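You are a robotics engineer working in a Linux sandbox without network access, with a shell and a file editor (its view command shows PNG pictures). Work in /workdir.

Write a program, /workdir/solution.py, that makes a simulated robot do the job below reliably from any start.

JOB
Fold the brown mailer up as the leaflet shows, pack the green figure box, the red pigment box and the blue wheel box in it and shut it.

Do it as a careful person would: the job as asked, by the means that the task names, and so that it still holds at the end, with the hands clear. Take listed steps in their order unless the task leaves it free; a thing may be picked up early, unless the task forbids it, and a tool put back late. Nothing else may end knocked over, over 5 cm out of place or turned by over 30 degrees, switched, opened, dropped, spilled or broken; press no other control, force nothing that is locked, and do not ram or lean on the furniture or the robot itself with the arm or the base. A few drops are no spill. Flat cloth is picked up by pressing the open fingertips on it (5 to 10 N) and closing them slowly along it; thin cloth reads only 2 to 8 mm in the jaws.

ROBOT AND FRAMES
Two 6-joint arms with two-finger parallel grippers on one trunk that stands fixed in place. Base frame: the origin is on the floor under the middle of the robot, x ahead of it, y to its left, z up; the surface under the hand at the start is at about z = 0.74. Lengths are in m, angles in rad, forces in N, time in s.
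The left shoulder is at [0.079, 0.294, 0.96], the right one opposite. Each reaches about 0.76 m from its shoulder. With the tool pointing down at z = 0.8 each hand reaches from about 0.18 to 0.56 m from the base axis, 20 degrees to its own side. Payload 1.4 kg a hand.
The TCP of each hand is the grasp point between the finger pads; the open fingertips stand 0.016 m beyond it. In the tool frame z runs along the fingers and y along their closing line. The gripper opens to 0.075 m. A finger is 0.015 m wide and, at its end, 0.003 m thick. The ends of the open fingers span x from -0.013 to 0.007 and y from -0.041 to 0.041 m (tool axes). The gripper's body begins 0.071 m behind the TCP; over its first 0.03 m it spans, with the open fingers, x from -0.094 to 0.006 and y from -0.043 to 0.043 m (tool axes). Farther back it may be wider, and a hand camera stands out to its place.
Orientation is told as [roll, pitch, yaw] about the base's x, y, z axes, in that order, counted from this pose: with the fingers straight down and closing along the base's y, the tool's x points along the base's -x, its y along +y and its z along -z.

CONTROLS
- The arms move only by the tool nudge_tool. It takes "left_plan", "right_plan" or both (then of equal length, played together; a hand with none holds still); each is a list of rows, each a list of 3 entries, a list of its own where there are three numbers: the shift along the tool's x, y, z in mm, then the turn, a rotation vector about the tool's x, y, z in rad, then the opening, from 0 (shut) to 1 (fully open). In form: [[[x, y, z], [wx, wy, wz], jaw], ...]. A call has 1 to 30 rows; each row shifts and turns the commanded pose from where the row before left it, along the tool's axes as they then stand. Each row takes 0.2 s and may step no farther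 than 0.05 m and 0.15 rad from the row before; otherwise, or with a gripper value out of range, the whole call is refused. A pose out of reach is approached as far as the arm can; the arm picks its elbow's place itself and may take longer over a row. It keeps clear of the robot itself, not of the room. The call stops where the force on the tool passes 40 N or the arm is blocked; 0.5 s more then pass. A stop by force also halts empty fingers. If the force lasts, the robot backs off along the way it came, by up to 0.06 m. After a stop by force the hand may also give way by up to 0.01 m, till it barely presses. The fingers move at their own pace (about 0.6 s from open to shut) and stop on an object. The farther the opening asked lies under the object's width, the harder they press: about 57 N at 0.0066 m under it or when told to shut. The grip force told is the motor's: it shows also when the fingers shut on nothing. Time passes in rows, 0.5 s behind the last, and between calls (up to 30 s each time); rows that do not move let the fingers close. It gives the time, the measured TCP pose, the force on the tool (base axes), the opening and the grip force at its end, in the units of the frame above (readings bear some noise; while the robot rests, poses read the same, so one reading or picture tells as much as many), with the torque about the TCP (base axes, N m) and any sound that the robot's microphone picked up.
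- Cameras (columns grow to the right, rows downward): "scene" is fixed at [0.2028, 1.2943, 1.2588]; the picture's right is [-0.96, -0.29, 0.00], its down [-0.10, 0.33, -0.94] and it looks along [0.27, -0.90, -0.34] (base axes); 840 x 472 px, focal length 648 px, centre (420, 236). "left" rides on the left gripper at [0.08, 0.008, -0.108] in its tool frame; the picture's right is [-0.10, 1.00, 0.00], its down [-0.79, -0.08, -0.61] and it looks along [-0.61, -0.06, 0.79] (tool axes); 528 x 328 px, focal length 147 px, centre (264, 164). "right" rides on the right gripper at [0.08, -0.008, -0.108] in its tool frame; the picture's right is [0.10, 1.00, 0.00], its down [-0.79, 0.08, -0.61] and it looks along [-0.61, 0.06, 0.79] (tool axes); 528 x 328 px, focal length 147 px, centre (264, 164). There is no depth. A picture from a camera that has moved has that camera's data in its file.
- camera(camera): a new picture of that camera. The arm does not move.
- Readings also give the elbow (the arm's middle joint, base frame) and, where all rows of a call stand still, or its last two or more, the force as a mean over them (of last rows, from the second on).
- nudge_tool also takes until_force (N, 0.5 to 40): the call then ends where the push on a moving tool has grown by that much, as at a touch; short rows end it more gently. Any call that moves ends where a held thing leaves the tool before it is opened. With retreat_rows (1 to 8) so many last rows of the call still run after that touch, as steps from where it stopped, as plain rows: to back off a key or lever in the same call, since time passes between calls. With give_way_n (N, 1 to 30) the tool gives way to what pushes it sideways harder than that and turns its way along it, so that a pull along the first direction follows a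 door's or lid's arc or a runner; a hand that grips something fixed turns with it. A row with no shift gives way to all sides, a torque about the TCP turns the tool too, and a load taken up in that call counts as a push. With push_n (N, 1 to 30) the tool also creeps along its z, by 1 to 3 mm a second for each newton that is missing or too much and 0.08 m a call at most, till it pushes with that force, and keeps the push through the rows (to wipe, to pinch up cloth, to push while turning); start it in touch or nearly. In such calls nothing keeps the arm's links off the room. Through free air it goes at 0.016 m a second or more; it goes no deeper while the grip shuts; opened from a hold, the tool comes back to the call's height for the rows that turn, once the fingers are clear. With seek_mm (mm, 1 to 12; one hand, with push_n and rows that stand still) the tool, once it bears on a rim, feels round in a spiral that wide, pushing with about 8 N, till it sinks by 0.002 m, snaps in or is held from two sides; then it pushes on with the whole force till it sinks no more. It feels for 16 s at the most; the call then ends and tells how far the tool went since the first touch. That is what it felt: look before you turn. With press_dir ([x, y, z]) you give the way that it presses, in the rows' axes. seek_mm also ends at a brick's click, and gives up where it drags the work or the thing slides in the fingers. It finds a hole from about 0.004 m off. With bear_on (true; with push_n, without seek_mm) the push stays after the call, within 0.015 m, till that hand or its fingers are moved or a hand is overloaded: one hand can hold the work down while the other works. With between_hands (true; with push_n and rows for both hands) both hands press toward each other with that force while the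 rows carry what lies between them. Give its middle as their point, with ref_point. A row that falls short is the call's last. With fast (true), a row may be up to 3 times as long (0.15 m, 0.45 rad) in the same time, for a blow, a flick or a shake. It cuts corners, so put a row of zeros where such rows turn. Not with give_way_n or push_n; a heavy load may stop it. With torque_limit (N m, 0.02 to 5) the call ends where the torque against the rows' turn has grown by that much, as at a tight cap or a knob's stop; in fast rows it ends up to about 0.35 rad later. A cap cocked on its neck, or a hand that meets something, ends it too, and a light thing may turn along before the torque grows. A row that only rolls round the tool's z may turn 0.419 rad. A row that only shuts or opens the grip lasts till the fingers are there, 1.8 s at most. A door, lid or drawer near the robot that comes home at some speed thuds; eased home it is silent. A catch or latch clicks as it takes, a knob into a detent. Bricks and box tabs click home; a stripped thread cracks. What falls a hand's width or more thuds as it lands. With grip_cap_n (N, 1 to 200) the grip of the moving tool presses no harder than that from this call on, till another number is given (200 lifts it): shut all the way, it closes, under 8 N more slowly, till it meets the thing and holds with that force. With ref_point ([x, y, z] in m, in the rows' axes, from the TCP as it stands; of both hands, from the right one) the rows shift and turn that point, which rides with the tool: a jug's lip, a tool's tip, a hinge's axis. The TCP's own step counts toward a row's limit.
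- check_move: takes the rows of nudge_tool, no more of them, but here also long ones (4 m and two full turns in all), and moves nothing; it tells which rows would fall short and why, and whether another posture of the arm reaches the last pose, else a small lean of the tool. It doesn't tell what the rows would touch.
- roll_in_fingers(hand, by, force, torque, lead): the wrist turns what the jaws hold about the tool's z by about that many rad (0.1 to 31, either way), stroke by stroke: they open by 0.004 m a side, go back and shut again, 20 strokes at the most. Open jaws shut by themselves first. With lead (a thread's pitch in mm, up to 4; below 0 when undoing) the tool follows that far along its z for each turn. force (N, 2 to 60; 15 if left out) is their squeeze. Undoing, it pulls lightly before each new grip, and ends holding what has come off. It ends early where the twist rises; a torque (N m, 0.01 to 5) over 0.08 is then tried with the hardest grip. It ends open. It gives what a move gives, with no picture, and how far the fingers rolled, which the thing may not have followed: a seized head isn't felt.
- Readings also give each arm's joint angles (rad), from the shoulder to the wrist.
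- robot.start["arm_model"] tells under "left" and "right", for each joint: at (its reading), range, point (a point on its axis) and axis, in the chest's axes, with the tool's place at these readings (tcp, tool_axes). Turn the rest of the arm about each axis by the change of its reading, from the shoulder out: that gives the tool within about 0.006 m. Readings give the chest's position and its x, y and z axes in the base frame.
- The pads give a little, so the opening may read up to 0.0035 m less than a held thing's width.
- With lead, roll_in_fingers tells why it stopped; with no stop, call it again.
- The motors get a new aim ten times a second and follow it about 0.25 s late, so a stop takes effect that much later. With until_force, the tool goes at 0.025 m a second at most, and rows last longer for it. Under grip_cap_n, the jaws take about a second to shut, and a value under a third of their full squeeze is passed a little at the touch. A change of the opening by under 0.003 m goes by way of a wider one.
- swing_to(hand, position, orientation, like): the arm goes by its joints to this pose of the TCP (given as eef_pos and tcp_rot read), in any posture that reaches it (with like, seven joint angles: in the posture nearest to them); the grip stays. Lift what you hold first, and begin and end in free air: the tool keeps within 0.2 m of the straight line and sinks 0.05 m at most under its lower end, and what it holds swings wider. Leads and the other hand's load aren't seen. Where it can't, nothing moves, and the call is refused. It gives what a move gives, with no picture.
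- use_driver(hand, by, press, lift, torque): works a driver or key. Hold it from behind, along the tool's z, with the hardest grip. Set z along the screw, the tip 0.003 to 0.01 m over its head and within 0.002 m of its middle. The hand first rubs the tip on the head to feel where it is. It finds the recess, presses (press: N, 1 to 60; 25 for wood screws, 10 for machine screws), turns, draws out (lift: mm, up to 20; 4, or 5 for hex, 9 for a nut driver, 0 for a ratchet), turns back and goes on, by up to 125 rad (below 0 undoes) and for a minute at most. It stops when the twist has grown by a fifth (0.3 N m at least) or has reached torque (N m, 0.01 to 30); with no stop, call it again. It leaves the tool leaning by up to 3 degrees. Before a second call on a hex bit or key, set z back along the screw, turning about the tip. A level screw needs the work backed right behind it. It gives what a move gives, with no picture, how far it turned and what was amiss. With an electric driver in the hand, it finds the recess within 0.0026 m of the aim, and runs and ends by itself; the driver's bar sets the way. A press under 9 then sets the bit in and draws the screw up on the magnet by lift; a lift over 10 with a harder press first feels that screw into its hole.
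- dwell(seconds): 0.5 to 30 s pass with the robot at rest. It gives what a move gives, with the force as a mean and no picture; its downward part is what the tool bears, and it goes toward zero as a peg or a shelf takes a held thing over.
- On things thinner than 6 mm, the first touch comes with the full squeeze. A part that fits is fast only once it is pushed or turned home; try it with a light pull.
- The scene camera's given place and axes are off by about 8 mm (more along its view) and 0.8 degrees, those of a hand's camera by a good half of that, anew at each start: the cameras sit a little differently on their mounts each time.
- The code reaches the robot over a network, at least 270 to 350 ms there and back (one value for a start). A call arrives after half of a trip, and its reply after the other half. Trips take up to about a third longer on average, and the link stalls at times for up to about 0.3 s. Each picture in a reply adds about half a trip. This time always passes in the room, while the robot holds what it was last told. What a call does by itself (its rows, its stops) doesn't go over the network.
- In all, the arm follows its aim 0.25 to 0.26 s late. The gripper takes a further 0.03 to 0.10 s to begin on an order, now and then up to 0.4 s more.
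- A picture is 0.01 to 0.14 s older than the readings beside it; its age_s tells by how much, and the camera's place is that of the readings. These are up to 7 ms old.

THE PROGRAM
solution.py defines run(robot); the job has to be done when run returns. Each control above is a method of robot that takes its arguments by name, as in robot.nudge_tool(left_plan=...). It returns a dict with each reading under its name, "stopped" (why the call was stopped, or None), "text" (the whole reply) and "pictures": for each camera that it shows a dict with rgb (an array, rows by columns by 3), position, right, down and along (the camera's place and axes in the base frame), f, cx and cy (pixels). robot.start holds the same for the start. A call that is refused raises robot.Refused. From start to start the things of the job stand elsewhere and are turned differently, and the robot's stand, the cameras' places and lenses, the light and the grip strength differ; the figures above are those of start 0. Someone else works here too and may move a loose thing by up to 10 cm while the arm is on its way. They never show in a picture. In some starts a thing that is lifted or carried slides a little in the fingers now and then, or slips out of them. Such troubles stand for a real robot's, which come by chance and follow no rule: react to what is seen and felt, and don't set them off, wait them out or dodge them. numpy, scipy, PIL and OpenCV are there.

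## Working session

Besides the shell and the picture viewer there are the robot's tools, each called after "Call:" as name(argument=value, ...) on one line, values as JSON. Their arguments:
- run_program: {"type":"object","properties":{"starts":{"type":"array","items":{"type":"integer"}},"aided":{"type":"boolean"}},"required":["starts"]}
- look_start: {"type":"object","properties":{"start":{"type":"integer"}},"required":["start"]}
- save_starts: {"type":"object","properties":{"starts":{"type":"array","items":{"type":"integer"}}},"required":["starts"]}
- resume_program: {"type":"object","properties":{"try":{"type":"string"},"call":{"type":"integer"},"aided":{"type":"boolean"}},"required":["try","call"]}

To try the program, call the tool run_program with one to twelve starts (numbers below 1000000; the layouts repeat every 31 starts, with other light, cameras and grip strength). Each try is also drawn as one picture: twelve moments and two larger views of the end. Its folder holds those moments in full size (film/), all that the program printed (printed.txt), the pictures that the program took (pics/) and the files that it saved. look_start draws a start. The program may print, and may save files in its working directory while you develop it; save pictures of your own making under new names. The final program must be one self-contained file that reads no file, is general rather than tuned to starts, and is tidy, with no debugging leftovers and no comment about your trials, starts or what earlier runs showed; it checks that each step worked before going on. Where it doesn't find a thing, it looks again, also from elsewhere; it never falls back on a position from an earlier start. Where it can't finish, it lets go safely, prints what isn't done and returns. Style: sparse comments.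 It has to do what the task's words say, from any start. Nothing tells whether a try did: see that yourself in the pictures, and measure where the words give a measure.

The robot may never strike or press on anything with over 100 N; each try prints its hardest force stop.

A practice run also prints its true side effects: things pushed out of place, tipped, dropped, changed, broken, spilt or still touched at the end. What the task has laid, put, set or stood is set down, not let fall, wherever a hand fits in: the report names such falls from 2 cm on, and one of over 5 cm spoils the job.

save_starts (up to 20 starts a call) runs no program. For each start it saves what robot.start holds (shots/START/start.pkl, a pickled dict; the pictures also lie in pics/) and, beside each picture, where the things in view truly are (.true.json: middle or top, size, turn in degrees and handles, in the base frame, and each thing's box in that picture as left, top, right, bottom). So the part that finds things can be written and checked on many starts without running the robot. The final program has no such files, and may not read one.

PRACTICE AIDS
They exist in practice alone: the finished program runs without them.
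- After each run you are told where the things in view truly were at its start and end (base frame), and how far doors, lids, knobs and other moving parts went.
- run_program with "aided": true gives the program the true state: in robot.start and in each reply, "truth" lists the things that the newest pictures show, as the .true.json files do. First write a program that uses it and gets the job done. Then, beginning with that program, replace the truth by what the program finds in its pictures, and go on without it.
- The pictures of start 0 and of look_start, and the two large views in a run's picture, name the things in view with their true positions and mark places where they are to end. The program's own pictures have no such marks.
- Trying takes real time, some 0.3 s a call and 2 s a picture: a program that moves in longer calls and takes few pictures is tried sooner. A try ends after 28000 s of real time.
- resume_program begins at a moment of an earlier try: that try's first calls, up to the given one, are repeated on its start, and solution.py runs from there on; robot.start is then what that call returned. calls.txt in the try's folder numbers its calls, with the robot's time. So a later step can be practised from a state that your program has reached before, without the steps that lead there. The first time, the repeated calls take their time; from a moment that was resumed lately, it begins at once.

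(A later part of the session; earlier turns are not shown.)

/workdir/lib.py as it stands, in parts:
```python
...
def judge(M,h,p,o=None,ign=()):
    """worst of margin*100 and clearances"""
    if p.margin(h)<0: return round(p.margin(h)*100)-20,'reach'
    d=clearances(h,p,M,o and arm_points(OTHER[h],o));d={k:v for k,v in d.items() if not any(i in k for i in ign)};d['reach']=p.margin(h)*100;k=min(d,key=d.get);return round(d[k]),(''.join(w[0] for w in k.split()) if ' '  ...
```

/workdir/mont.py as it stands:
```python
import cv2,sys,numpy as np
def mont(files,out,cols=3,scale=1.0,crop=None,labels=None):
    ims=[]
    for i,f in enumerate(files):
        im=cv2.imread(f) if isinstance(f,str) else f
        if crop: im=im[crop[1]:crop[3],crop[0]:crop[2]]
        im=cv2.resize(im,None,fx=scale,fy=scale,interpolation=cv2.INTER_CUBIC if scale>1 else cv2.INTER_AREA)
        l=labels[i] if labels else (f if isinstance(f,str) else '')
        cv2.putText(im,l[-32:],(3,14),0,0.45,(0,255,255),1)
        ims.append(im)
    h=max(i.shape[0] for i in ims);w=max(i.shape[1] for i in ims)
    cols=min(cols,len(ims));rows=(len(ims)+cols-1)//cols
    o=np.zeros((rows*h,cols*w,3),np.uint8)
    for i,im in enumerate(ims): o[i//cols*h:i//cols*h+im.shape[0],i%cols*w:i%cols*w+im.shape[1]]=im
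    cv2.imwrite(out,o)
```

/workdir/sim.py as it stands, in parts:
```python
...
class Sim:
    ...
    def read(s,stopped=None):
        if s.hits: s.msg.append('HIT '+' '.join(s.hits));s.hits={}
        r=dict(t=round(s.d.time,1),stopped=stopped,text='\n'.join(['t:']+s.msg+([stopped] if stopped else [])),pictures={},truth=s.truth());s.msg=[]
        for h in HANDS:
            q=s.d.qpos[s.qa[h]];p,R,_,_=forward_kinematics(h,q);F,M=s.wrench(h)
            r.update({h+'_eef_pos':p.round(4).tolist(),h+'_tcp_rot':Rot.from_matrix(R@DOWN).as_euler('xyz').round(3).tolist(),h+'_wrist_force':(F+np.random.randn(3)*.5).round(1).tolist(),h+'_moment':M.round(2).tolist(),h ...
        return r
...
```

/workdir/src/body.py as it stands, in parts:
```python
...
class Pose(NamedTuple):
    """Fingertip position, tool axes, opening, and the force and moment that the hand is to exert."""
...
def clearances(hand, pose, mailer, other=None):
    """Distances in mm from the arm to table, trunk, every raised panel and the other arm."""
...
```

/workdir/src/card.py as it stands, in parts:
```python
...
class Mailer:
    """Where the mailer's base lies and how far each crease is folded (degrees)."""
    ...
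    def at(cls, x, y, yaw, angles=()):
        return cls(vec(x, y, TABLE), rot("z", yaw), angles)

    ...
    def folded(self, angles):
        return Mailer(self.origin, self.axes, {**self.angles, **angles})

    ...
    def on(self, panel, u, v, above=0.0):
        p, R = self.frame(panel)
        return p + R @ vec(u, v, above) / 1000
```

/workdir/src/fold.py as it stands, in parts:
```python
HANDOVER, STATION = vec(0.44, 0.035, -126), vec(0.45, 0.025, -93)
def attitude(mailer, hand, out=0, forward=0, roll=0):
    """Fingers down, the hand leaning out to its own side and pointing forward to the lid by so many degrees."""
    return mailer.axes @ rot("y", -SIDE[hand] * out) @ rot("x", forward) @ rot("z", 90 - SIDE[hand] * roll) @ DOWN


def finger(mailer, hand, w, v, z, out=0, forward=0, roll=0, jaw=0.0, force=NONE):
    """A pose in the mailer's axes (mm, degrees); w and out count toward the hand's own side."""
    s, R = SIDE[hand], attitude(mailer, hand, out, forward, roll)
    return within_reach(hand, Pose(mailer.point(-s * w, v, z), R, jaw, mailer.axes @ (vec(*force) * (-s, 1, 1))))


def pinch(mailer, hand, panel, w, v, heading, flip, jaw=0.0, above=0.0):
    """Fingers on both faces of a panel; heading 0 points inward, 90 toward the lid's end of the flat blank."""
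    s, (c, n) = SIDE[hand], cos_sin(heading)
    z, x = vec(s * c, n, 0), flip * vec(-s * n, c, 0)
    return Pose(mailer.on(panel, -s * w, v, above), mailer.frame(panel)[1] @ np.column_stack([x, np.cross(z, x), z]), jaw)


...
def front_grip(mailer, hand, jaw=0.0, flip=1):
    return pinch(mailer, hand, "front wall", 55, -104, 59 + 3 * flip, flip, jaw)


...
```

```bash
cd /workdir && cat src/track.py src/prep.py src/dev.py
```

```text
ARM_SPREAD = np.repeat([0.012, 0.03, 0.004, 0.007], 3)
CAMERA_SLOTS = {"left": slice(0, 12), "right": slice(12, 24), "scene": slice(24, 30)}
MAILER_SLOTS, CREASE_SLOTS = slice(30, 36), slice(36, 36 + len(PANELS))
VIEW_SLACK = np.repeat([0.001, 0.003], 3)


def moved_by(crease):
    return [crease] + [name for child, panel in PANELS.items() if panel[0] == crease for name in moved_by(child)]


MOVED = np.array([[name in moved_by(crease) and crease != "base" for crease in PANELS] for name in PANELS])


class Cell(Rig):
    """The arms, the cameras' errors and the mailer, estimated together from the card's edges in the pictures."""

    def __init__(self, robot):
        super().__init__(robot)
        self.mailer, self.errors, self.support = None, np.zeros(30), 0.0
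        self.covariance = np.diag(np.r_[ARM_SPREAD, ARM_SPREAD, [0.01] * 3, [0.015] * 3, [1] * 6] ** 2)

    def picture(self, name):
        view = View(name, self.robot.camera(camera=name)["pictures"][name])
        if name in HANDS:
            arm = self.arms[name]
            view.mount(arm.q, arm.skew(arm.q) - arm.offsets)
        view.correct(self.errors[CAMERA_SLOTS[name]])
        for hand, arm in self.arms.items():
            view.hide_arm(hand, arm.pose)
        view.balance()
        return view

    def expect(self, mailer, mm=5, degrees=3, tilt=0.01):
        """Takes this as the mailer's state, give or take so much."""
        self.mailer = mailer
        self.covariance[MAILER_SLOTS], self.covariance[:, MAILER_SLOTS] = 0, 0
        spread = np.r_[vec(mm, mm, tilt * 2) / 1000, np.radians([tilt, tilt, degrees])]
        self.covariance[MAILER_SLOTS, MAILER_SLOTS] = np.diag(spread ** 2)

    def fit(self, views, reaches, give=0.01, learn=False):
        """Refines the mailer's pose and its creases (by about give degrees), and with learn the cameras' errors too."""
        start = self.mailer
        spread = np.r_[[np.radians(give)] * len(PANELS), np.tile(VIEW_SLACK, len(views))]
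        prior = block_diag(np.linalg.inv(self.covariance), np.diag(spread ** -2))
        slack = [slice(CREASE_SLOTS.stop + 6 * i, CREASE_SLOTS.stop + 6 * i + 6) for i in range(len(views))]
        x, frames = np.zeros(len(prior)), start.frames()
        for view in views:
            view.correct(self.errors[CAMERA_SLOTS[view.name]])
        for reach in reaches:
            matches = [match_edges(view, frames, reach) for view in views]
            for _ in range(3):
                normal, slope, good = prior.copy(), prior @ x, []
                pivots = carry(frames, np.arange(len(PANELS)), CREASE_POINT)
                hinges = np.einsum("nij,nj->ni", frames[1], CREASE_AXIS)
                for view, own, (panels, flat, pixels, out, weight) in zip(views, slack, matches):
                    points = carry(frames, panels, flat)
                    miss, pull = ((view.project(points) - pixels) * out).sum(1), view.gradient(points, out)
                    J = np.zeros((len(points), len(x)))
                    J[:, own] = -np.hstack([pull, np.cross(points - view.p, pull)])
                    J[:, CAMERA_SLOTS[view.name]] = J[:, own] @ view.sensitivity
                    J[:, MAILER_SLOTS] = np.hstack([pull, np.cross(points - self.mailer.origin, pull)])
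                    J[:, CREASE_SLOTS] = (np.cross(points, pull) @ hinges.T + pull @ np.cross(pivots, hinges).T) * MOVED[panels]
                    good += list((weight > 0) & (np.abs(miss) < 1.5))
                    weight = weight / (1 + (4 * miss / reach) ** 2) * (3 / reach) ** 2
                    normal += J.T @ (J * weight[:, None])
                    slope += J.T @ (weight * miss)
                x = x - np.linalg.solve(normal, slope)
                angles = {name: start.angles.get(name, 0) + np.degrees(d) for name, d in zip(PANELS, x[CREASE_SLOTS])}
                self.mailer = Mailer(start.origin + x[30:33], turn(x[33:36]) @ start.axes, angles)
                frames = self.mailer.frames()
                for view, own in zip(views, slack):
                    view.correct((self.errors + x[:30])[CAMERA_SLOTS[view.name]], x[own])
        self.support = sum(good) / (len(good) + 10)
        if learn and self.support > 0.6:
            self.errors, self.covariance = self.errors + x[:30], np.linalg.inv(normal)[:36, :36]
            for hand, arm in self.arms.items():
                arm.recalibrate(self.errors[CAMERA_SLOTS[hand]][:6])
        elif learn:
            self.mailer = start
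        return self.support

    def scan(self, views, crease, low, high):
        options = [self.mailer.folded({crease: angle}) for angle in np.arange(low, high + 1, 3)]
        self.mailer = max(options, key=lambda mailer: agreement(views, mailer))

    def observe(self, cameras, creases=(), mm=5, degrees=3, tilt=0.01, options=()):
        """Measures the mailer anew, from the best of the options; creases gives the ranges of those that may have moved far."""
        views, fits = [self.picture(name) for name in cameras], []
        for option in options or [self.mailer]:
            self.expect(option, mm, degrees, tilt)
            self.fit(views, (20, 12, 8, 5) if mm > 8 else (8, 5), give=3)
            fits.append(self.mailer)
        self.mailer = max(fits, key=lambda mailer: agreement(views, mailer))
        for crease in creases:
            self.scan(views, crease, *creases[crease])
        self.fit(views, (5, 3, 3), give=5)
        return self.mailer


WORK_PLACE = vec(0.378, 0.03, -127)
WORK_EDGE, PARKING_LINE = -0.262, -0.325


def within_reach(hand, pose, least=0):
    """The pose, leaning away from the shoulder as far as the reach demands."""
    axis = unit(np.cross(pose.tip - vec(0.06, 0.3 * SIDE[hand], 0), (0, 0, 1)))
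    for lean in range(least, 57, 2):
        leant = pose.but(R=turn(axis * np.radians(lean)) @ pose.R)
        if leant.margin(hand) > 0.12:
            break
    return leant


def leaning(hand, point, heading=0.0, least=0):
    return within_reach(hand, Pose(point, rot("z", heading) @ DOWN), least)


def rest(cell, hands=HANDS):
    for hand in hands:
        cell.travel(hand, REST[hand], cell.mailer)


def locate_blank(cell, cameras=("scene", "left", "right")):
    views = [cell.picture(name) for name in cameras]
    cell.expect(find_blank(views), 20, 5)
    if cell.fit(views, (30, 20, 12, 8, 5, 3, 3), learn=True) < 0.6:
        raise Trouble("the flat mailer was not found")


def calibrate(cell, count, seed):
    """Learns the arms' errors by looking at the flat blank from many postures."""
    random = np.random.default_rng(seed)
    for hand in HANDS:
        side, other, seen = SIDE[hand], arm_points(OTHER[hand], REST[OTHER[hand]]), 0
        while seen < count:
            x, y, z, lean, tilt, heading = random.uniform((0.3, 0.0, 0.8, -35, -10, -75), (0.55, 0.18, 0.92, 55, 45, 50))
            pose = Pose(vec(x, 0.6 * cell.mailer.origin[1] + side * y, z),
                        rot("x", -side * lean) @ rot("y", -tilt) @ rot("z", side * heading) @ DOWN, 0.5)
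            if pose.margin(hand) > 0.2 and min(clearances(hand, pose, cell.mailer, other).values()) > 45:
                cell.travel(hand, pose, cell.mailer)
                if cell.fit([cell.picture(hand)], (20, 12, 8, 5, 3, 3), learn=True) < 0.6:
                    locate_blank(cell)
                seen += 1
        rest(cell, [hand])


def survey(cell):
    for hand in HANDS:
        cell.anchor(hand)
    cell.move(REST)
    locate_blank(cell)
    calibrate(cell, 6, 1)


def locate_boxes(cell, names):
    places = {}
    for x, y in ((0.5, -0.16), (0.34, -0.16), (0.6, -0.05), (0.6, -0.28), (0.45, 0.05), (0.3, -0.3)):
        cell.travel("right", leaning("right", vec(x, y, 0.93), least=24).but(jaw=1.0), cell.mailer)
        for camera in ("right", "scene"):
            view = cell.picture(camera)
            found = {name: find_box(view, name) for name in names if name not in places}
            places.update({name: place for name, place in found.items() if place is not None})
            if len(places) == len(names):
                return places
    raise Trouble("not found: " + ", ".join(name for name in names if name not in places))


def box_grip(place, tilt, jaw=1.0, floor=TABLE):
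    return Pose(vec(*place[:2], floor + 0.005), rot("z", place[2]) @ rot("y", -tilt) @ DOWN, jaw)


def choose_grip(cell, place, tilts):
    """The heading and tilt at which the right hand can take a box across its width, or None."""
    options = []
    for heading in (place[2], place[2] + 180):
        for tilt in tilts:
            pose = box_grip(vec(*place[:2], heading), tilt)
            margin = min(pose.raised(mm).margin("right") for mm in (0, 70))
            if margin > 0.07 and clearances("right", pose, cell.mailer)["trunk"] > 20:
                overhang = max(0, -0.4 - arm_points("right", pose)[0][:, 1].min())
                options.append((abs(tilt) + 2000 * overhang - 40 * min(margin, 0.3), heading, tilt))
    return min(options)[1:] if options else None


def pull_box(cell, place):
    """Draws a box nearer with a fingertip pressed on it."""
    way = vec(0.4, -0.22, 0) - vec(*place[:2], 0)
    way *= min(1, 0.14 / np.linalg.norm(way))
    heading = np.degrees(np.arctan2(place[1] + 0.3, place[0] - 0.06)) - 90
    start, end = (leaning("right", vec(*place[:2], TABLE + 0.019) + shift, heading) for shift in (0, way))
    press = vec(0, 0, -5)
    cell.travel("right", start.raised(35), cell.mailer)
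    cell.move({"right": [start, start.but(force=press), end.but(force=press + 3 * unit(way)), end, end.raised(50)]}, step=10)


def pick_box(cell, name, place, tilts):
    """Lifts a box with one of these tilts of the hand, and returns the tilt."""
    width = BOXES[name][1]
    for _ in range(8):
        grip = choose_grip(cell, place, tilts)
        if grip is None:
            pull_box(cell, place)
            place = locate_boxes(cell, [name])[name]
            continue
        heading, tilt = grip
        cell.travel("right", box_grip(vec(*place[:2], heading), tilt).raised(65), cell.mailer)
        near = find_box(cell.picture("right"), name)
        if near is None:
            place = locate_boxes(cell, [name])[name]
            continue
        near[2] = heading + (near[2] - heading + 90) % 180 - 90
        pose = box_grip(near, tilt)
        if np.linalg.norm((near - place)[:2]) > 0.02 or abs(near[2] - heading) > 15 or pose.margin("right") < 0.04:
            place = near
            continue
        shut = pose.but(jaw=(width - 9) / 75)
        cell.move({"right": [pose.raised(25), pose, pose, shut, shut, shut, shut.raised(50)]}, step=12)
        if holds_box(cell, name):
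            return tilt
        cell.move({"right": [shut, pose, pose, pose.raised(60)]}, step=12)
        place = locate_boxes(cell, [name])[name]
    raise Trouble(f"the {name} could not be picked up")


def holds_box(cell, name):
    return -5 < cell.arms["right"].gap * 1000 - BOXES[name][1] < 4


def parking_place(name, places, nearest):
    """A free place for a box beside the work area."""
    def gap(place):
        own = np.float32(footprint(place, vec(*BOXES[name]) + (0, 30)) * 1000)
        rims = [np.linspace(a, b, 8) for other in places if other != name
                for corners in [footprint(places[other], vec(*BOXES[other]) + (0, 30)) * 1000] for a in corners for b in corners]
        return min(-cv2.pointPolygonTest(own, tuple(point), True) for point in np.vstack(rims))

    options = [vec(x, PARKING_LINE, 0) for x in np.arange(nearest + BOXES[name][0] / 2000, 0.67, 0.01)]
    return max(options, key=lambda place: min(gap(place), 10) - 10 * place[0])


def clear_boxes(cell):
    """Moves the boxes out of the area that the folding needs."""
    for _ in range(7):
        places = locate_boxes(cell, BOXES)
        outlines = {name: footprint(places[name], BOXES[name]) for name in BOXES}
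        waiting = [name for name in BOXES if outlines[name][:, 1].max() > WORK_EDGE]
        if not waiting:
            return
        name = min(waiting, key=lambda name: np.linalg.norm(places[name][:2] - (0.35, -0.35)))
        nearest = np.clip(min(outline[:, 0].min() for outline in outlines.values()), 0.26, 0.31)
        goal = parking_place(name, places, nearest)
        tilts = [tilt for tilt in range(-20, 41, 10) if min(box_grip(goal, tilt).raised(mm).margin("right") for mm in (0, 60)) > 0.07]
        tilt = pick_box(cell, name, places[name], tilts)
        down, free = box_grip(goal, tilt, cell.arms["right"].aim.jaw), box_grip(goal, tilt)
        cell.travel("right", down.raised(50), cell.mailer)
        cell.move({"right": [down, down, free, free, free.raised(60)] if holds_box(cell, name) else free.raised(60)}, step=12)


def drag_paths(cell, goal):
    """For two fingertips pressed on the blank: their poses while it slides to the goal, or None."""
    stages = [Mailer.at(*place) for place in np.linspace(cell.mailer.place, goal, 5)]
    swing = np.linspace(-0.5, 0.5, 5) * (goal[2] - cell.mailer.place[2])
    spots = [(u, v) for u in (-70, 0, 70) for v in range(-100, 281, 48)] + [(u, v) for u in (-220, -140, 140, 220) for v in (-30, 30)]
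    options = {hand: [] for hand in HANDS}
    for hand in HANDS:
        for spot in spots:
            points = np.array([stage.point(*spot, 4) for stage in stages])
            if points[:, 0].min() > 0.335 and np.linalg.norm(points[:, :2] - (0.06, 0.3 * SIDE[hand]), axis=1).max() < 0.585:
                options[hand].append(points)
    middle = np.array([stage.point(0, 60, 4) for stage in stages])
    pairs = [(np.linalg.norm((a + b) / 2 - middle, axis=1).max() - 2 * min((a - b)[:, 1].min(), 0.22), i, j)
             for i, a in enumerate(options["left"]) for j, b in enumerate(options["right"]) if (a - b)[:, 1].min() > 0.13]
    for _, *chosen in sorted(pairs)[:5]:
        paths = {hand: [leaning(hand, point, heading, 15) for point, heading in zip(options[hand][i], swing)]
                 for hand, i in zip(HANDS, chosen)}
        if all(clearances("left", a, cell.mailer, arm_points("right", b))["other arm"] > 15 for a, b in zip(*paths.values())):
            return paths
    return None


def drag(cell, paths, push=7):
    press = vec(0, 0, -push)
    for hand in HANDS:
        cell.travel(hand, paths[hand][0].raised(30), cell.mailer)
    cell.move({hand: [path[0], path[0].but(force=press)]
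               + [b.but(force=press + 0.6 * push * unit(b.tip - a.tip + 1e-9)) for a, b in zip(path, path[1:])]
               for hand, path in paths.items()}, step=10)
    for _ in range(3):
        lags = {hand: (paths[hand][-1].tip - arm.pose.tip) * (1, 1, 0) for hand, arm in cell.arms.items()}
        if max(map(np.linalg.norm, lags.values())) > 0.004:
            cell.move({hand: arm.aim.but(tip=arm.aim.tip + np.clip(lags[hand], -0.012, 0.012)) for hand, arm in cell.arms.items()}, step=5)
    cell.move({hand: [arm.pose.but(force=press, jaw=0.0), path[-1].raised(10), path[-1].raised(70)]
               for (hand, path), arm in zip(paths.items(), cell.arms.values())}, step=15)


def place_blank(cell):
    """Slides and turns the flat blank to the work place; wide turns are made further left, away from the boxes."""
    for _ in range(12):
        rest(cell)
        locate_blank(cell)
        place = cell.mailer.place
        way = WORK_PLACE - place
        way[2] = (way[2] + 200) % 360 - 200
        if np.linalg.norm(way[:2]) < 0.012 and abs(way[2]) < 3.5:
            return
        if abs(way[2]) > 50:
            way[2] = np.sign(way[2]) * 45
            way[:2] = vec(0.44, 0.09) - Mailer.at(*place[:2], place[2] + way[2]).point(0, 70, 0)[:2]
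        paths = next(filter(None, (drag_paths(cell, place + way * share) for share in (1, 0.7, 0.45, 0.25))), None)
        if paths is None:
            raise Trouble("the mailer is out of reach")
        drag(cell, paths)
    raise Trouble("the mailer would not slide into place")


import pickle, sys, time, traceback, base64
def fm(a,n=0): return ','.join(f'{x:.{n}f}' for x in a)
def short(n): return ''.join(w[0] for w in n.split())
class Spy:
    def __init__(s,robot):
        s.robot=robot;s.start=robot.start;s.Refused=robot.Refused;s.n=RESUME[0] if RESUME else 0;s.T={};s.at=dict.fromkeys(PANELS,-9);s.out=open('log.txt','w');s.marks={};s.views=[];s.calls=[];s.note(s.start);s.dry='hq' in robot.__dict__;s.cell=None;s.last={};s.quiet=0
    def note(s,r):
        s.seen=[]
        for t in r.get('truth') or []: n=t['name'].replace('brown mailer ','');s.T[n]=t;s.at[n]=s.n;s.seen.append(n)
        s.t=r.get('t',getattr(s,'t',0))
    def say(s,*a): print(*a,file=s.out,flush=True)
    def truth(s):
        if s.dry: b=s.robot.d.body('brown mailer');R=b.xmat.reshape(3,3).copy();return Mailer(b.xpos-R[:,2]*.0014,R,{n:t['now'] for n,t in s.T.items() if 'now' in t})
        m=s.T.get('brown mailer');return m and Mailer.at(*m['centre'][:2],m['yaw'],{n:t['now'] for n,t in s.T.items() if 'now' in t})
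    def changes(s):
        m=s.T.get('brown mailer');o=[]
        if not m: return ''
        now={short(n):vec(t['now']) for n,t in s.T.items() if 'now' in t};now['M']=vec(*vec(*m['centre'][:2])*1000,m['yaw'],m['tilt'])
            if np.abs(v-s.last.get(k,0)).max()>1.9: s.last[k]=v;o.append(k+':'+fm(v))
        return ' '.join(o)
    def __getattr__(s,k):
        def call(**kw):
            r=getattr(s.robot,k)(**kw);s.n+=1;s.note(r)
            if k!='camera':
                s.calls.append((s.n,{k:v for k,v in r.items() if k!='pictures'},{h:tuple(a.aim) for h,a in s.cell.arms.items()}))
                for l in r['text'].split('\n'):
                    if not l.startswith(('t:','left_','right_','chest','left joints','right joints','stops so far')) and 'as was asked' not in l: s.say(' TXT',l[:200])
            return r
        return call
def say(*a): spy.say(*a)
def mark(name):
    c=spy.cell;M=c.mailer
    st=dict(cell={k:v for k,v in c.__dict__.items() if k not in('robot','arms','mailer')},M=M and (M.origin,M.axes,M.angles),arms={h:{**a.__dict__,'aim':tuple(a.aim)} for h,a in c.arms.items()},T=spy.T)
    spy.marks[name]=(spy.n,pickle.dumps(st));say('==',name,spy.n,f't{spy.t}')
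    if spy.dry: pickle.dump((spy.robot.state(),spy.marks[name]),open(name+'.mark','wb'))
def where():
    f=sys._getframe(2)
    while f.f_code.co_name in('travel','rest','move'): f=f.f_back
    return f.f_code.co_name[:12]
_move=Rig.move
def move(c,goals,*a,**k):
    tr=sys._getframe(1).f_code.co_name=='travel'
    if SPLIT and not tr and where() in SPLIT and any(isinstance(g,list) for g in goals.values()):
        G={h:g if isinstance(g,list) else [g] for h,g in goals.items()}
        for i in range(max(map(len,G.values()))): move(c,{h:g[min(i,len(g)-1)] for h,g in G.items()},*a,**k)
        return
    try: _move(c,goals,*a,**k)
    finally:
        ch=spy.changes();M=c.mailer
        if M and (ch or not tr and not spy.quiet):
            say(where(),*[f"{h[0].upper()}{fm((a.pose.tip-M.origin)@M.axes*1000)} e{fm((a.pose.tip-a.aim.tip)@M.axes*1000)} F{fm(a.felt@M.axes)}"+(f" g{a.gap*1000:.2g}" if a.gap>.0003 else '') for h,a in c.arms.items() if h in goals],ch)
Rig.move=move
_picture=Cell.picture
def picture(c,name):
    if spy.dry: spy.camera(camera=name);return None
    v=_picture(c,name);M=c.mailer
    spy.views.append(dict(n=spy.n,fn=where(),T=dict(spy.T),seen=spy.seen,errors=c.errors,cov=c.covariance.copy(),M=M and (M.origin,M.axes,M.angles),v={**{k:x for k,x in v.__dict__.items() if k not in('log','hidden')}},arms={h:tuple(a.pose) for h,a in c.arms.items()}));return v
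Cell.picture=picture
def dry_patches():
    G=globals()
    def fit(c,*a,**k): c.mailer=spy.truth();c.support=1;return 1
    Cell.fit=fit;Cell.scan=lambda *a,**k:None;G['find_blank']=lambda v:spy.truth();G['find_box']=lambda v,n,floor=0:vec(*spy.T[n]['centre'][:2],spy.T[n]['yaw'])
def check(c):
    T=spy.truth()
    if T and not spy.dry: say(' est-true',fm((c.mailer.place-T.place)*[1e3,1e3,1],1),*[f'{short(n)}{c.mailer.angles.get(n,0)-a:+.0f}' for n,a in T.angles.items() if abs(c.mailer.angles.get(n,0)-a)>3 and spy.at[n]>spy.n-3],f's{c.support:.2f}')
_observe=Cell.observe;CHEAT=1
def observe(c,cams,*a,**k):
    _observe(c,cams,*a,**k);check(c)
    if not spy.dry: spy.views[-1]['obs']=(len(cams),a,{n:[m.__dict__ for m in x] if n=='options' else x for n,x in k.items()},where())
    if CHEAT and spy.truth(): c.mailer=c.mailer.folded({n:x for n,x in spy.truth().angles.items() if abs(x-c.mailer.angles.get(n,0))>8 and spy.at[n]>spy.n-len(cams)})
    return c.mailer
Cell.observe=observe
job=globals().get('run')
def run(robot):
    global spy
    spy=Spy(robot);c=spy.cell=Cell(spy)
    if spy.dry: dry_patches()
    st=getattr(robot,'botstate',None) if spy.dry else RESUME and base64.b64decode(RESUME[1])
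    if st:
        st=pickle.loads(st);c.mailer=st['M'] and Mailer(*st['M']);spy.T={**st['T'],**spy.T};c.__dict__.update(st['cell'])
        for h,a in st['arms'].items(): c.arms[h].__dict__.update({**a,'aim':Pose(*a['aim'])})
    elif spy.dry: c.mailer=spy.truth()
    say('start',spy.changes())
    try: main(c)
    except (Trouble,robot.Refused) as e: say('TROUBLE',str(e)[:150],[f.name+':'+str(f.lineno) for f in traceback.extract_tb(e.__traceback__)][1:-2])
    except Exception: say(traceback.format_exc()[-900:])
    mark('end');pickle.dump(spy.marks,open('marks.pkl','wb'))
    if not spy.dry: pickle.dump(spy.views,open('views.pkl','wb'));pickle.dump(spy.calls,open('calls.pkl','wb'))
```

```bash
cd /workdir && cat src/kin.py lib.py last.py; ls; ls runs | tail -20
```

```text
from typing import NamedTuple

import cv2
import numpy as np
from scipy.linalg import block_diag
from scipy.spatial.distance import cdist
from scipy.spatial.transform import Rotation as Rot

HANDS = ("left", "right")
SIDE = {"left": 1.0, "right": -1.0}
DOWN = np.diag([-1.0, 1.0, -1.0])
TCP_OFFSET = np.array([0.044, 0.0, 0.1663])
JOINT_RANGE = np.array([[-2.583, 3.019], [-1.536, 2.059], [0.035, 3.054],
                        [-1.536, 1.536], [0.035, 3.107], [-2.059, 2.059]])


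def vec(*a):
    return np.array(a, float)


def unit(v):
    return np.asarray(v, float) / np.linalg.norm(v)


def cos_sin(degrees):
    return np.cos(np.radians(degrees)), np.sin(np.radians(degrees))


def turn(vector):
    return cv2.Rodrigues(vector)[0]


def turn_between(a, b):
    return Rot.from_matrix(a.T @ b).as_rotvec()


def rot(axis, degrees):
    c, s = cos_sin(degrees)
    if axis == "x":
        return np.array([[1, 0, 0], [0, c, -s], [0, s, c]])
    if axis == "y":
        return np.array([[c, 0, s], [0, 1, 0], [-s, 0, c]])
    return np.array([[c, -s, 0], [s, c, 0], [0, 0, 1]])


def inverse_kinematics(hand, p, R):
    """Joint angles for a TCP pose, and the smallest distance to a joint limit (below 0: out of reach)."""
    s = SIDE[hand]
    w = p - R @ TCP_OFFSET - vec(0.06, 0.3 * s, 0.96)
    yaw = np.arctan2(w[1], w[0])
    M = rot("z", -np.degrees(yaw)) @ R
    a = np.arctan2(M[0, 2], M[2, 2]) % (2 * np.pi)
    b = -np.arcsin(np.clip(M[1, 2], -1, 1))
    c = np.arctan2(M[1, 0], M[1, 1])
    r, z = np.hypot(w[0], w[1]) - 0.02 - 0.074 * np.sin(a), w[2] - 0.074 * np.cos(a)
    upper, fore = 0.264, 0.2523
    cos_bend = (r * r + z * z - upper ** 2 - fore ** 2) / (2 * upper * fore)
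    bend = np.arccos(np.clip(cos_bend, -1, 1))
    q2 = np.arctan2(r, z) - np.arctan2(fore * np.sin(bend), upper + fore * np.cos(bend))
    q3 = bend + 0.2403
    q = vec(-s * yaw, q2, q3, a - q2 - q3, np.pi / 2 - s * b, -s * c)
    margin = min((q - JOINT_RANGE[:, 0]).min(), (JOINT_RANGE[:, 1] - q).min(), (1 - cos_bend) * 2)
    return q, margin


def forward_kinematics(hand, q):
    """TCP position and rotation, with a point on each joint's axis and the axes."""
    s = SIDE[hand]
    d = np.degrees(q)
    Z = rot("z", -s * d[0])
    points = [vec(0.06, 0.3 * s, 0.96)]
    points.append(points[0] + Z[:, 0] * 0.02)
    for length, pitch in ((0.264, d[1]), (0.2523, d[1] + d[2] - np.degrees(0.2403)), (0.074, d[1:4].sum())):
        A = Z @ rot("y", pitch)
        points.append(points[-1] + A[:, 2] * length)
    R = A @ rot("x", s * (90 - d[4])) @ rot("z", -s * d[5])
    axes = [vec(0, 0, -s), Z[:, 1], Z[:, 1], Z[:, 1], -s * A[:, 0], -s * R[:, 2]]
    return points[-1] + R @ TCP_OFFSET, R, np.array(points + points[-1:]), np.array(axes)
import sys;sys.path.insert(0,"/workdir")
for f in open('/workdir/parts').read().split(): exec(compile(open(f'/workdir/src/{f}.py').read(),f'/workdir/src/{f}.py','exec'))
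import pickle,glob,time,top
from mont import mont
np.set_printoptions(suppress=True,linewidth=190,precision=1)
def draw(v,M,reach=3,sc=1):
    im=v.rgb[...,::-1].copy();im[v.hidden>0]=im[v.hidden>0]//2+np.uint8([60,0,0]);im=cv2.resize(im,None,fx=sc,fy=sc);F=M.frames()
    pa,fl,px,out,w=match_edges(v,F,reach)
    for q,k in zip(v.project(carry(F,pa,fl)),w): cv2.circle(im,tuple(np.int32(((q+.5)*sc-.5)*8)),8,(0,255,0) if k else (0,0,255),-1,16,3)
    return im
class Shot:
    def __init__(s,n): s.start=top.start(n)
    def camera(s,camera): return s.start
def truecam(c,v,M):
    c.expect(M,.01,.01);c.fit([v],(30,20,12,8,5,3,3));return c.support
def rundir(run): return glob.glob(f'/workdir/runs/{run}*')[0]
def records(run): return pickle.load(open(rundir(run)+'/views.pkl','rb'))
def revive(r):
    v=View.__new__(View);v.__dict__.update(r['v']);v.log=np.log(cv2.GaussianBlur(v.rgb.astype(np.float32),(0,0),.6)+6);v.hidden=np.zeros(v.rgb.shape[:2],np.uint8)
    for h,p in r['arms'].items(): v.hide_arm(h,Pose(*p))
    v.balance();m=r['T']['brown mailer'];v.T=Mailer.at(*m['centre'][:2],m['yaw'],{n:t['now'] for n,t in r['T'].items() if 'now' in t});v.M=r['M'] and Mailer(*r['M']);v.r=r;return v
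def judge(M,h,p,o=None,ign=()):
    """worst of margin*100 and clearances"""
    if p.margin(h)<0: return round(p.margin(h)*100)-20,'reach'
    d=clearances(h,p,M,o and arm_points(OTHER[h],o));d={k:v for k,v in d.items() if not any(i in k for i in ign)};d['reach']=p.margin(h)*100;k=min(d,key=d.get);return round(d[k]),(''.join(w[0] for w in k.split()) if ' ' in k else k)
import sys,glob,os
from mont import *
import argparse
ap=argparse.ArgumentParser();ap.add_argument('-r',default='');ap.add_argument('-c',default='scene');ap.add_argument('-s',type=float,default=1);ap.add_argument('-n',type=int,default=3);ap.add_argument('-crop',default='');ap.add_argument('-i',default='1:');ap.add_argument('-q',action='store_true');ap.add_argument('-o',default='a')
a=ap.parse_args()
d=sorted(glob.glob(f'runs/{a.r}*'),key=lambda p:int(p.split('/')[1].split('_')[0]))[-1];print(d)
if not a.q and os.path.exists(d+'/log.txt'): print(open(d+'/log.txt').read())
fs=sorted(glob.glob(f'{d}/film/*.png')) if a.c=='film' else sorted(glob.glob(f'{d}/pics/*{a.c}.png'),key=lambda p:int(os.path.basename(p).split('_')[0]))
fs=eval(f'fs[{a.i}]') if ':' in a.i else [fs[int(i)] for i in a.i.split(',')]
mont(fs,f'v/{a.o}.png',a.n,a.s,eval(a.crop) if a.crop else None,labels=[os.path.basename(f) for f in fs])
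chk.py
design.py
dry
dry.py
exp
last.py
law.py
lg
lib.py
mk
mont.py
old
parts
pics
runs
shots
sim.py
solution.py
src
start0
top.py
v
vis.py
x
035_start12
035_start21
036_start21
037_start21
038_start21
039_start21
040_start21
041_start21
042_start21
043_start21
044_start21
045_start21
046_start21
047_start21
048_start21
049_start21
050_start21
051_start21
052_start21
053_start21
```

```bash
cd /workdir && ./lg 70 052; ./lg 30 053; ./lg 40 048; cat dry.py law.py; wc sim.py
```

```text
# runs/052_start21
start rlw:34 M:381,29,-124,0
fold_back_wa R110,195,35 e-0,-1,0 F0,-1,-0 g2.1 rlw:56
fold_back_wa R123,9,101 e0,6,11 F16,4,20 g2.1 bw:150 rbe:-34 l:-61 rlw:-11 M:383,31,-121,0
fold_back_wa R125,32,133 e1,-9,0 F2,0,-1 g2.1 bw:101 rbe:-24 l:16
fold_back_wa R125,68,137 e1,1,-1 F1,-1,0 g2.1 bw:85 l:5 rlw:10 M:385,30,-121,0
== b 181 t421.4
carry_to R96,211,81 e0,-4,2 F0,-3,0 g2.1 bw:58 rbe:-4 l:-2 rlw:8 M:451,38,-127,23
 est-true -0.4,6.6,0.5 s0.92
close_on L-54,-106,3 e1,-2,-1 F0,-1,0 g2.4 fw:4 M:451,38,-127,21
release R180,150,145 e1,-3,0 F0,-1,0 g34 lbe:-10
carry_to L14,-80,-5 e-2,6,19 F0,-1,2 g2.4 fw:46 lbe:-4 M:465,10,-95,6
carry_to L-53,-79,43 e2,3,5 F-0,-1,6 g2.4 fw:58 lbe:-10 rbe:-12 M:456,19,-94,1
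release L-85,-107,79 e1,-2,1 F1,1,-1 g34 fw:46
== f 193 t457.1
 est-true 1.9,7.7,1.0 fw+10 bw+3 s0.94
carry_to L-55,-67,44 e-2,2,-0 F-1,-1,4 g2.1 fw:89 bw:64 lbe:-12 M:453,19,-93,0
== h 200 t477.5
 est-true 0.0,4.3,0.4 rbe-3 s0.95
fold_ears R83,-56,88 e-0,-1,1 F-0,2,-1 rfe:92 M:451,18,-94,0
 est-true 0.1,4.6,0.6 s0.95
fold_ears R76,4,75 e-1,-1,2 F-0,1,-0 bw:48 lbe:-5 rbe:-5 M:453,20,-92,0
== e 212 t509.2
 est-true -0.3,6.5,0.1 lwt+3 rbe+35 s0.84
carry_to L-67,-62,59 e-2,1,6 F1,-0,4 g2.1 low:2 lwt:6 bw:50 lbe:-7 M:452,22,-93,10
roll_side R234,-1,-47 e0,-1,0 F1,1,-0 g10 rbe:-13
roll_side R233,1,-25 e1,1,-0 F2,2,-1 g28 row:7 rwt:4 riw:4
carry_to L-50,-60,34 e-3,3,1 F-1,-0,5 g2.1 row:23 lwt:1 bw:55 rwt:8 riw:8 rbe:-8 M:453,21,-93,0
== u 220 t524.0
roll_side R226,1,61 e0,1,0 F1,1,-1 g40 row:29
roll_side R187,1,91 e-1,1,0 F2,2,-0 g70 row:57
roll_side R120,-2,106 e-2,-2,1 F1,2,-0 g74 row:89 rwt:7
roll_side R97,-2,98 e-3,-2,2 F1,1,0 g74 bw:58 rwt:23 riw:14
roll_side R84,-2,83 e-3,-2,2 F1,1,1 g74 rwt:50
roll_side R86,-2,60 e0,-2,-4 F0,-0,2 g74 row:86 rwt:89 riw:12
roll_side R84,4,51 e-2,4,2 F-1,0,2 g60 rwt:79 riw:42
roll_side R89,2,40 e0,2,2 F-1,0,1 g41 rfe:90 row:89 rwt:98 riw:47
roll_side R94,1,37 e2,1,5 F2,-2,3 g23 riw:64
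roll_side R97,2,39 e1,2,5 F3,-1,4 g13 rfe:92 rwt:71 riw:102
roll_side R100,3,39 e4,3,5 F1,-0,-0 g8.4 rfe:90 rwt:74 riw:106
roll_side R100,3,39 e4,3,5 F1,0,1 g8.4 
roll_side R99,3,39 e4,3,5 F0,0,1 g8.4 
roll_side R99,3,39 e3,3,5 F-2,1,-1 g29 rwt:76 riw:103
roll_side R99,3,39 e3,3,5 F-0,0,0 g29 
== end 235 t544.9
# runs/053_start21
start fw:89 rfe:90 row:90 bw:59 rwt:76 riw:103 lbe:-8 rbe:-8 l:-3 rlw:8 M:454,20,-92,0
release R96,-33,84 e0,0,1 F-1,2,-1 g34 
 TXT heard: click, click
main R99,0,80 e-1,0,4 F-0,-1,3 rwt:81 riw:99
main R98,0,81 e-2,0,5 F-1,-0,7 
{'fw': 89.1, 'rfe': 89.6, 'row': 89.7, 'rwt': 80.6, 'riw': 98.8}
main R97,1,81 e-3,1,5 F0,-0,14 rwt:85 riw:94
{'fw': 89.1, 'rfe': 89.6, 'row': 89.7, 'rwt': 85.3, 'riw': 94.1}
main R96,1,80 e-4,1,4 F-0,-2,19 rwt:95 riw:86
{'fw': 89.1, 'rfe': 89.6, 'row': 89.8, 'rwt': 94.8, 'riw': 85.5}
main R101,-2,92 e1,-2,-4 F-0,0,-2 
{'fw': 89.1, 'rfe': 89.5, 'row': 89.6, 'rwt': 93.8, 'riw': 85.6}
release L-80,-64,93 e-0,-1,1 F0,-0,-1 g34 fw:85
{'fw': 84.8, 'rfe': 89.5, 'row': 89.6, 'rwt': 93.8, 'riw': 85.7}
{'fw': 84.8, 'rfe': 89.5, 'row': 89.6, 'rwt': 93.8, 'riw': 85.7}
== end 249 t571.8
# runs/048_start21
start fw:91 bw:66 lbe:-12 rbe:-13 l:-32 rlw:10 M:450,19,-93,0
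 est-true 0.5,3.6,-0.1 s0.94
fold_ears R82,-40,90 e-1,-1,-1 F0,-0,-1 rfe:88
 est-true 0.3,3.9,0.7 s0.92
fold_ears R85,17,78 e0,1,1 F-1,0,0 rbe:91
== e 226 t522.4
 est-true -0.9,5.6,0.8 lwt+3 s0.93
carry_to L-60,-57,56 e2,2,6 F1,1,5 g2.1 low:2 lwt:3 bw:68 lbe:-15 M:452,21,-93,7
 TXT the right forearm leant on something, up to 9 N
roll_side R277,6,-38 e-2,-0,5 F-1,-2,0 g29 row:-2
 TXT the right forearm leant on something, up to 4 N
roll_side R248,11,-37 e6,5,13 F4,1,2 g29 
roll_side R238,4,-13 e-1,-2,1 F-0,-0,-2 g45 row:7 rwt:4 riw:4
carry_to L-50,-57,38 e-0,3,1 F-3,-1,6 g2.1 row:18 lwt:1 rwt:8 riw:7 lbe:-13 M:453,23,-93,0
roll_side R234,4,46 e0,-2,-2 F2,1,-2 g46 row:22
roll_side R195,6,85 e2,0,-3 F1,0,-0 g70 row:51
roll_side R136,7,104 e2,1,-1 F1,2,-0 g74 row:80
roll_side R106,6,101 e2,0,2 F2,1,-1 g74 row:90 rwt:12 riw:11
roll_side R89,6,91 e-1,0,6 F0,0,1 g74 rwt:37 riw:14 rbe:94
roll_side R82,7,76 e-5,1,9 F1,-3,4 g74 rwt:56 riw:21 rbe:99
roll_side R76,11,64 e-7,5,12 F1,-1,3 g52 rfe:90 rwt:41 riw:64 rbe:96
roll_side R81,13,62 e-6,7,22 F4,-3,9 g36 rwt:27 riw:95 rbe:92
roll_side R84,13,60 e-9,7,28 F6,-6,13 g30 rwt:19 riw:109
roll_side R85,14,60 e-14,8,31 F3,-4,14 g30 rbe:89
roll_side R86,14,60 e-13,8,31 F3,-5,14 g30 
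roll_side R86,14,60 e-13,8,31 F4,-4,15 g30 
roll_side R86,14,60 e-13,8,31 F3,-6,13 g30 
roll_side R86,14,60 e-13,8,31 F3,-6,14 g30 
roll_side R86,15,60 e-13,9,31 F4,-5,14 g30 
roll_side R86,15,60 e-13,9,31 F2,-5,14 g30 
== end 250 t558.0
import sys,os,runpy,time,argparse
sys.path.insert(0,'/workdir')
from sim import *
from mont import mont
ap=argparse.ArgumentParser();ap.add_argument('start',type=int);ap.add_argument('-p',default='None');ap.add_argument('-e',type=float,default=0);ap.add_argument('-v',default='');ap.add_argument('-n',type=int,default=4);ap.add_argument('-nb',action='store_true');ap.add_argument('-load');ap.add_argument('-save');ap.add_argument('-t',type=int,default=60);ap.add_argument('-i',default=':');ap.add_argument('-f',default='solution.py')
ap.add_argument('-real');a=ap.parse_args();s=Sim(a.start,eval(a.p),a.nb);s.every=a.e
if a.v: s.views=eval(a.v)
os.makedirs('/workdir/dry',exist_ok=True);os.chdir('/workdir/dry');t00=time.time()
if a.load: st,(_,s.botstate)=pickle.load(open(a.load+'.mark','rb'));s.load(st)
if a.real:
    import glob
    run,call=a.real.split(':');st=pickle.loads(pickle.load(open(glob.glob(f'/workdir/runs/{run}*/marks.pkl')[0],'rb'))[call][1]);T=st['T']
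    for n,t in T.items():
        k=n.replace('brown mailer ','')
        if k in HINGE: i=s.m.joint(k).qposadr[0];s.d.qpos[i]=s.m.qpos_spring[i]=np.radians(t['now']);s.peak[list(HINGE).index(k)]=np.radians(abs(t['now'])/.62+17)*(abs(t['now'])>5)
        elif k in ['brown mailer']+[b[0] for b in s.boxes]: i=s.m.jnt_qposadr[s.m.body(n).jntadr[0]];y=np.radians(t['yaw'])/2;s.d.qpos[i:i+7]=[*t['centre'][:2],t['centre'][2]+.0005,np.cos(y),0,0,np.sin(y)]
    for i,h in enumerate(HANDS):
        q=st['arms'][h]['q']+st['arms'][h]['offsets'];s.d.qpos[s.qa[h]]=q;s.qc[h]=q;s.cmd[h]=forward_kinematics(h,q)[:2];g=st['arms'][h]['gap'];s.jaw[h]=g/.075;s.d.ctrl[7*i+6]=g/2
        for k in(1,-1): s.d.qpos[s.m.joint(f'{h}f{k}').qposadr[0]]=g/2
    s.run(.2);s.start=s.read();s.start['pictures']={'scene':s.scene}
try: runpy.run_path('/workdir/'+a.f)['run'](s)
finally:
    print(''.join(open('log.txt').readlines()[-a.t:]),'sim',round(s.d.time),'real',round(time.time()-t00));s.snap('end')
    fr=eval(f's.frames[{a.i}]');mont([f for _,f in fr],'/workdir/v/d.png',a.n,1,labels=[l for l,_ in fr])
import numpy as np
def update(s,dt):
    q=s.d.qpos[s.hq];r=s.m.qpos_spring[s.hq]
    s.peak=np.maximum(s.peak,np.abs(q));y=np.radians(17)+.38*np.maximum(0,s.peak-np.radians(17))
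    r=s.m.qpos_spring[s.hq]=np.clip(r,q-y,q+np.maximum(np.radians(17),.65*y));x=np.minimum(y,s.peak)/.24+1e-6;soft=.6*np.clip((s.peak-.2)/.4,0,1)
    s.m.jnt_stiffness[s.hj]+=.3*(s.k0*np.tanh(x)/x*(1-soft+soft*np.clip(np.abs(q)/(s.peak+1e-6)*2-1,0,1)**5)-s.m.jnt_stiffness[s.hj])
  170   995 15569 sim.py
```

View /workdir/v/a.png

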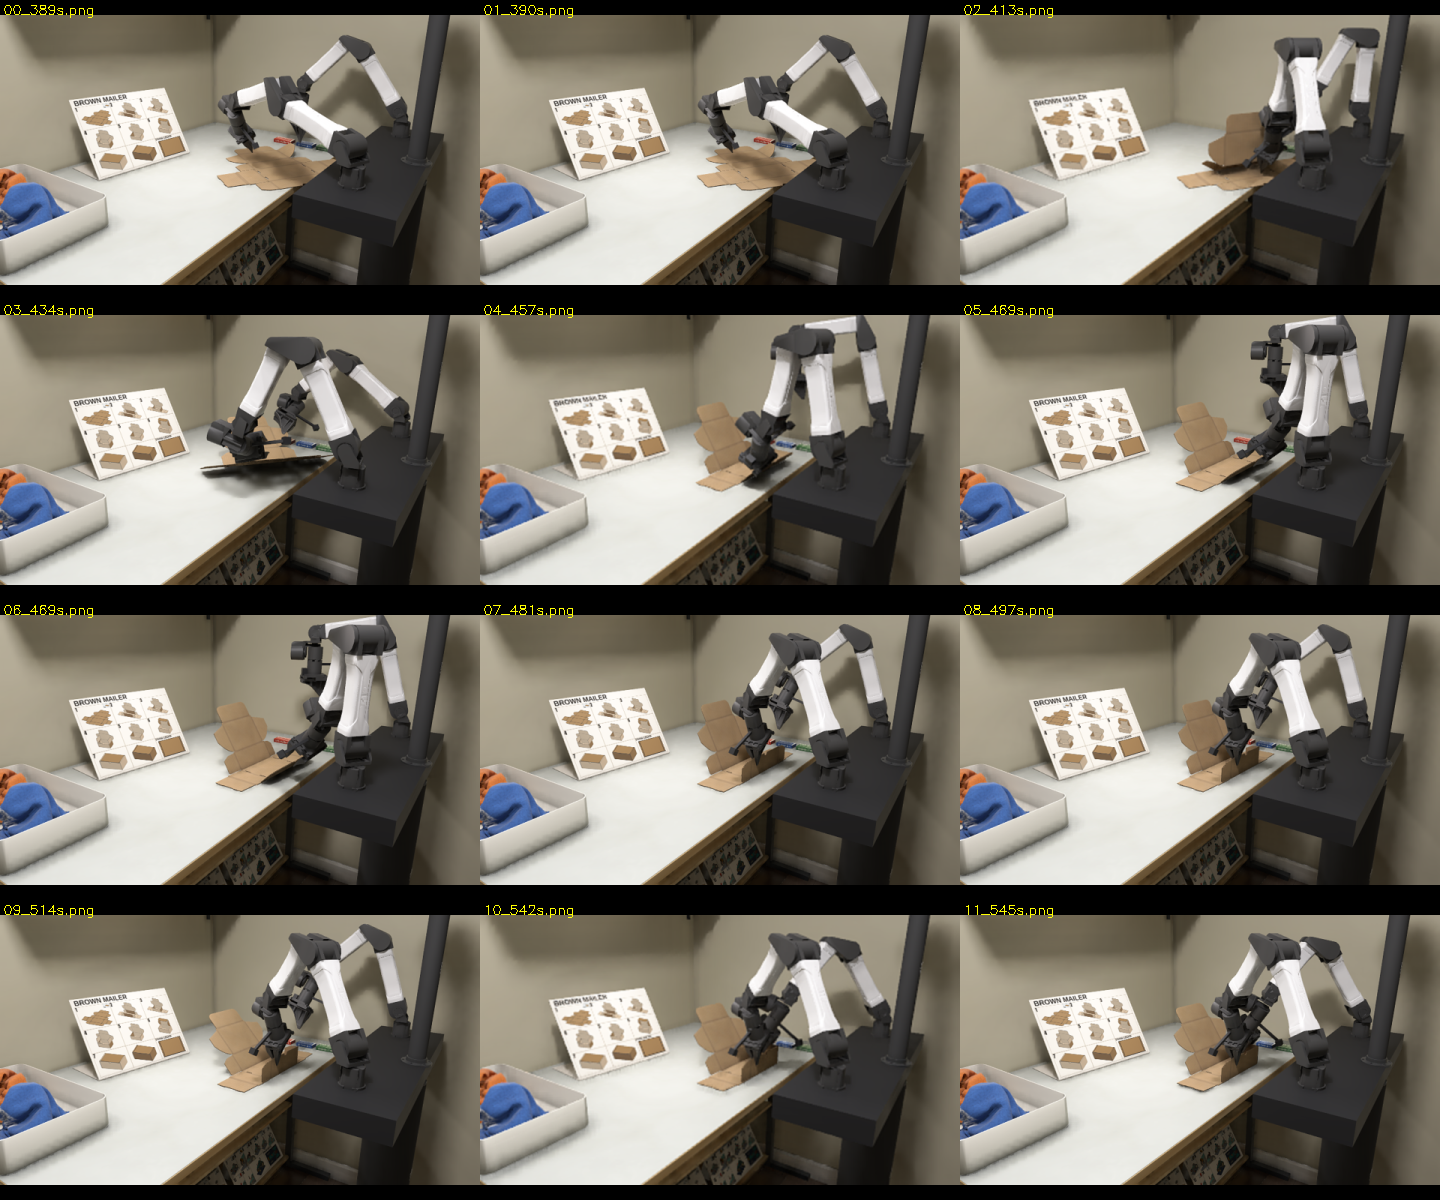

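```bash
cd /workdir
cat > /tmp/a.py <<'E'
exec(open('/workdir/lib.py').read())
M=Mailer.at(*STATION,{"back wall":66,"lid":-32,"front wall":90,"right lid wing":10,"left front ear":90,"right front ear":90})
o=front_grip(M,"right")
for w,v in((142,100),):
 for hd in(-25,-35,-45,-55):
  for flip in(1,-1):
    r=[]
    for bw,e in((58,-12),(66,-10),(75,10),(85,30),(90,60),(92,90)):
        S=M.folded({"back wall":bw,"left back ear":e});p=pinch(S,"left","left back ear",w,v,hd,flip)
        r.append(judge(S,"left",p,o,("left back ear","left front ear")))
    print(hd,flip,r)
print('overfold')
for ho in (finger(M,"left",40,30,5,35,0),finger(M,"left",40,30,5,35,10,50),finger(M,"left",40,30,5,40,10,-40)):
  print([judge(M.folded({"front wall":a,"left front ear":0,"right front ear":0}),"left",ho,None,("table",)) for a in(50,90,120,152)])
  for out,roll in((20,0),(30,0),(25,45),(25,-45)):
    r=[]
    for a,f in((40,45),(60,45),(90,42),(120,35),(152,25)):
        S=M.folded({"front wall":a,"left front ear":0,"right front ear":0});p=Pose(S.on("front wall",15,-121,-5),attitude(S,"right",out,f,roll))
        r.append((judge(S,"right",p,ho,("front wall",)),round(clearances("right",p,S)["front wall"])))
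    print(' ',out,roll,r)
E
python /tmp/a.py
```

```text
-25 1 [(-182, 'reach'), (-139, 'reach'), (-17, 'table'), (-50, 'reach'), (-112, 'reach'), (-103, 'reach')]
-25 -1 [(-214, 'reach'), (-154, 'reach'), (1, 'table'), (4, 'table'), (-3, 'table'), (-9, 'table')]
-35 1 [(-182, 'reach'), (-131, 'reach'), (2, 'table'), (-38, 'reach'), (-107, 'reach'), (-95, 'reach')]
-35 -1 [(-210, 'reach'), (-145, 'reach'), (14, 'llw'), (31, 'table'), (19, 'fw'), (8, 'fw')]
-45 1 [(-184, 'reach'), (-128, 'reach'), (22, 'table'), (-33, 'reach'), (-104, 'reach'), (-90, 'reach')]
-45 -1 [(-207, 'reach'), (-140, 'reach'), (6, 'llw'), (24, 'llw'), (21, 'fw'), (22, 'fw')]
-55 1 [(-188, 'reach'), (-127, 'reach'), (32, 'llw'), (-31, 'reach'), (-102, 'reach'), (-86, 'reach')]
-55 -1 [(-206, 'reach'), (-137, 'reach'), (0, 'llw'), (15, 'llw'), (30, 'llw'), (34, 'lid')]
overfold
[(0, 'lid'), (0, 'lid'), (0, 'lid'), (0, 'lid')]
  20 0 [((26, 'trunk'), 0), ((41, 'trunk'), 0), ((45, 'rfe'), 1), ((52, 'table'), 2), ((31, 'table'), 4)]
  30 0 [((26, 'trunk'), 0), ((37, 'rfe'), 0), ((37, 'rfe'), 1), ((44, 'rfe'), 2), ((31, 'table'), 4)]
  25 45 [((28, 'trunk'), 0), ((42, 'trunk'), 0), ((53, 'rfe'), 1), ((51, 'table'), 3), ((30, 'table'), 3)]
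  25 -45 [((20, 'trunk'), 0), ((25, 'rfe'), 0), ((28, 'rfe'), 1), ((31, 'rfe'), 2), ((33, 'table'), 3)]
[(16, 'lid'), (2, 'lfe'), (9, 'lfe'), (7, 'fw')]
  20 0 [((26, 'trunk'), 0), ((41, 'trunk'), 0), ((45, 'rfe'), 1), ((41, 'oa'), 2), ((5, 'oa'), 4)]
  30 0 [((26, 'trunk'), 0), ((37, 'rfe'), 0), ((37, 'rfe'), 1), ((44, 'rfe'), 2), ((19, 'oa'), 4)]
  25 45 [((28, 'trunk'), 0), ((42, 'trunk'), 0), ((53, 'rfe'), 1), ((40, 'oa'), 3), ((1, 'oa'), 3)]
  25 -45 [((20, 'trunk'), 0), ((25, 'rfe'), 0), ((28, 'rfe'), 1), ((31, 'rfe'), 2), ((33, 'table'), 3)]
[(1, 'lbe'), (1, 'lbe'), (1, 'lbe'), (1, 'lbe')]
  20 0 [((26, 'trunk'), 0), ((41, 'trunk'), 0), ((41, 'oa'), 1), ((26, 'oa'), 2), ((31, 'table'), 4)]
  30 0 [((26, 'trunk'), 0), ((37, 'rfe'), 0), ((37, 'rfe'), 1), ((39, 'oa'), 2), ((31, 'table'), 4)]
  25 45 [((28, 'trunk'), 0), ((40, 'oa'), 0), ((21, 'oa'), 1), ((7, 'oa'), 3), ((15, 'oa'), 3)]
  25 -45 [((20, 'trunk'), 0), ((25, 'rfe'), 0), ((28, 'rfe'), 1), ((31, 'rfe'), 2), ((33, 'table'), 3)]
```

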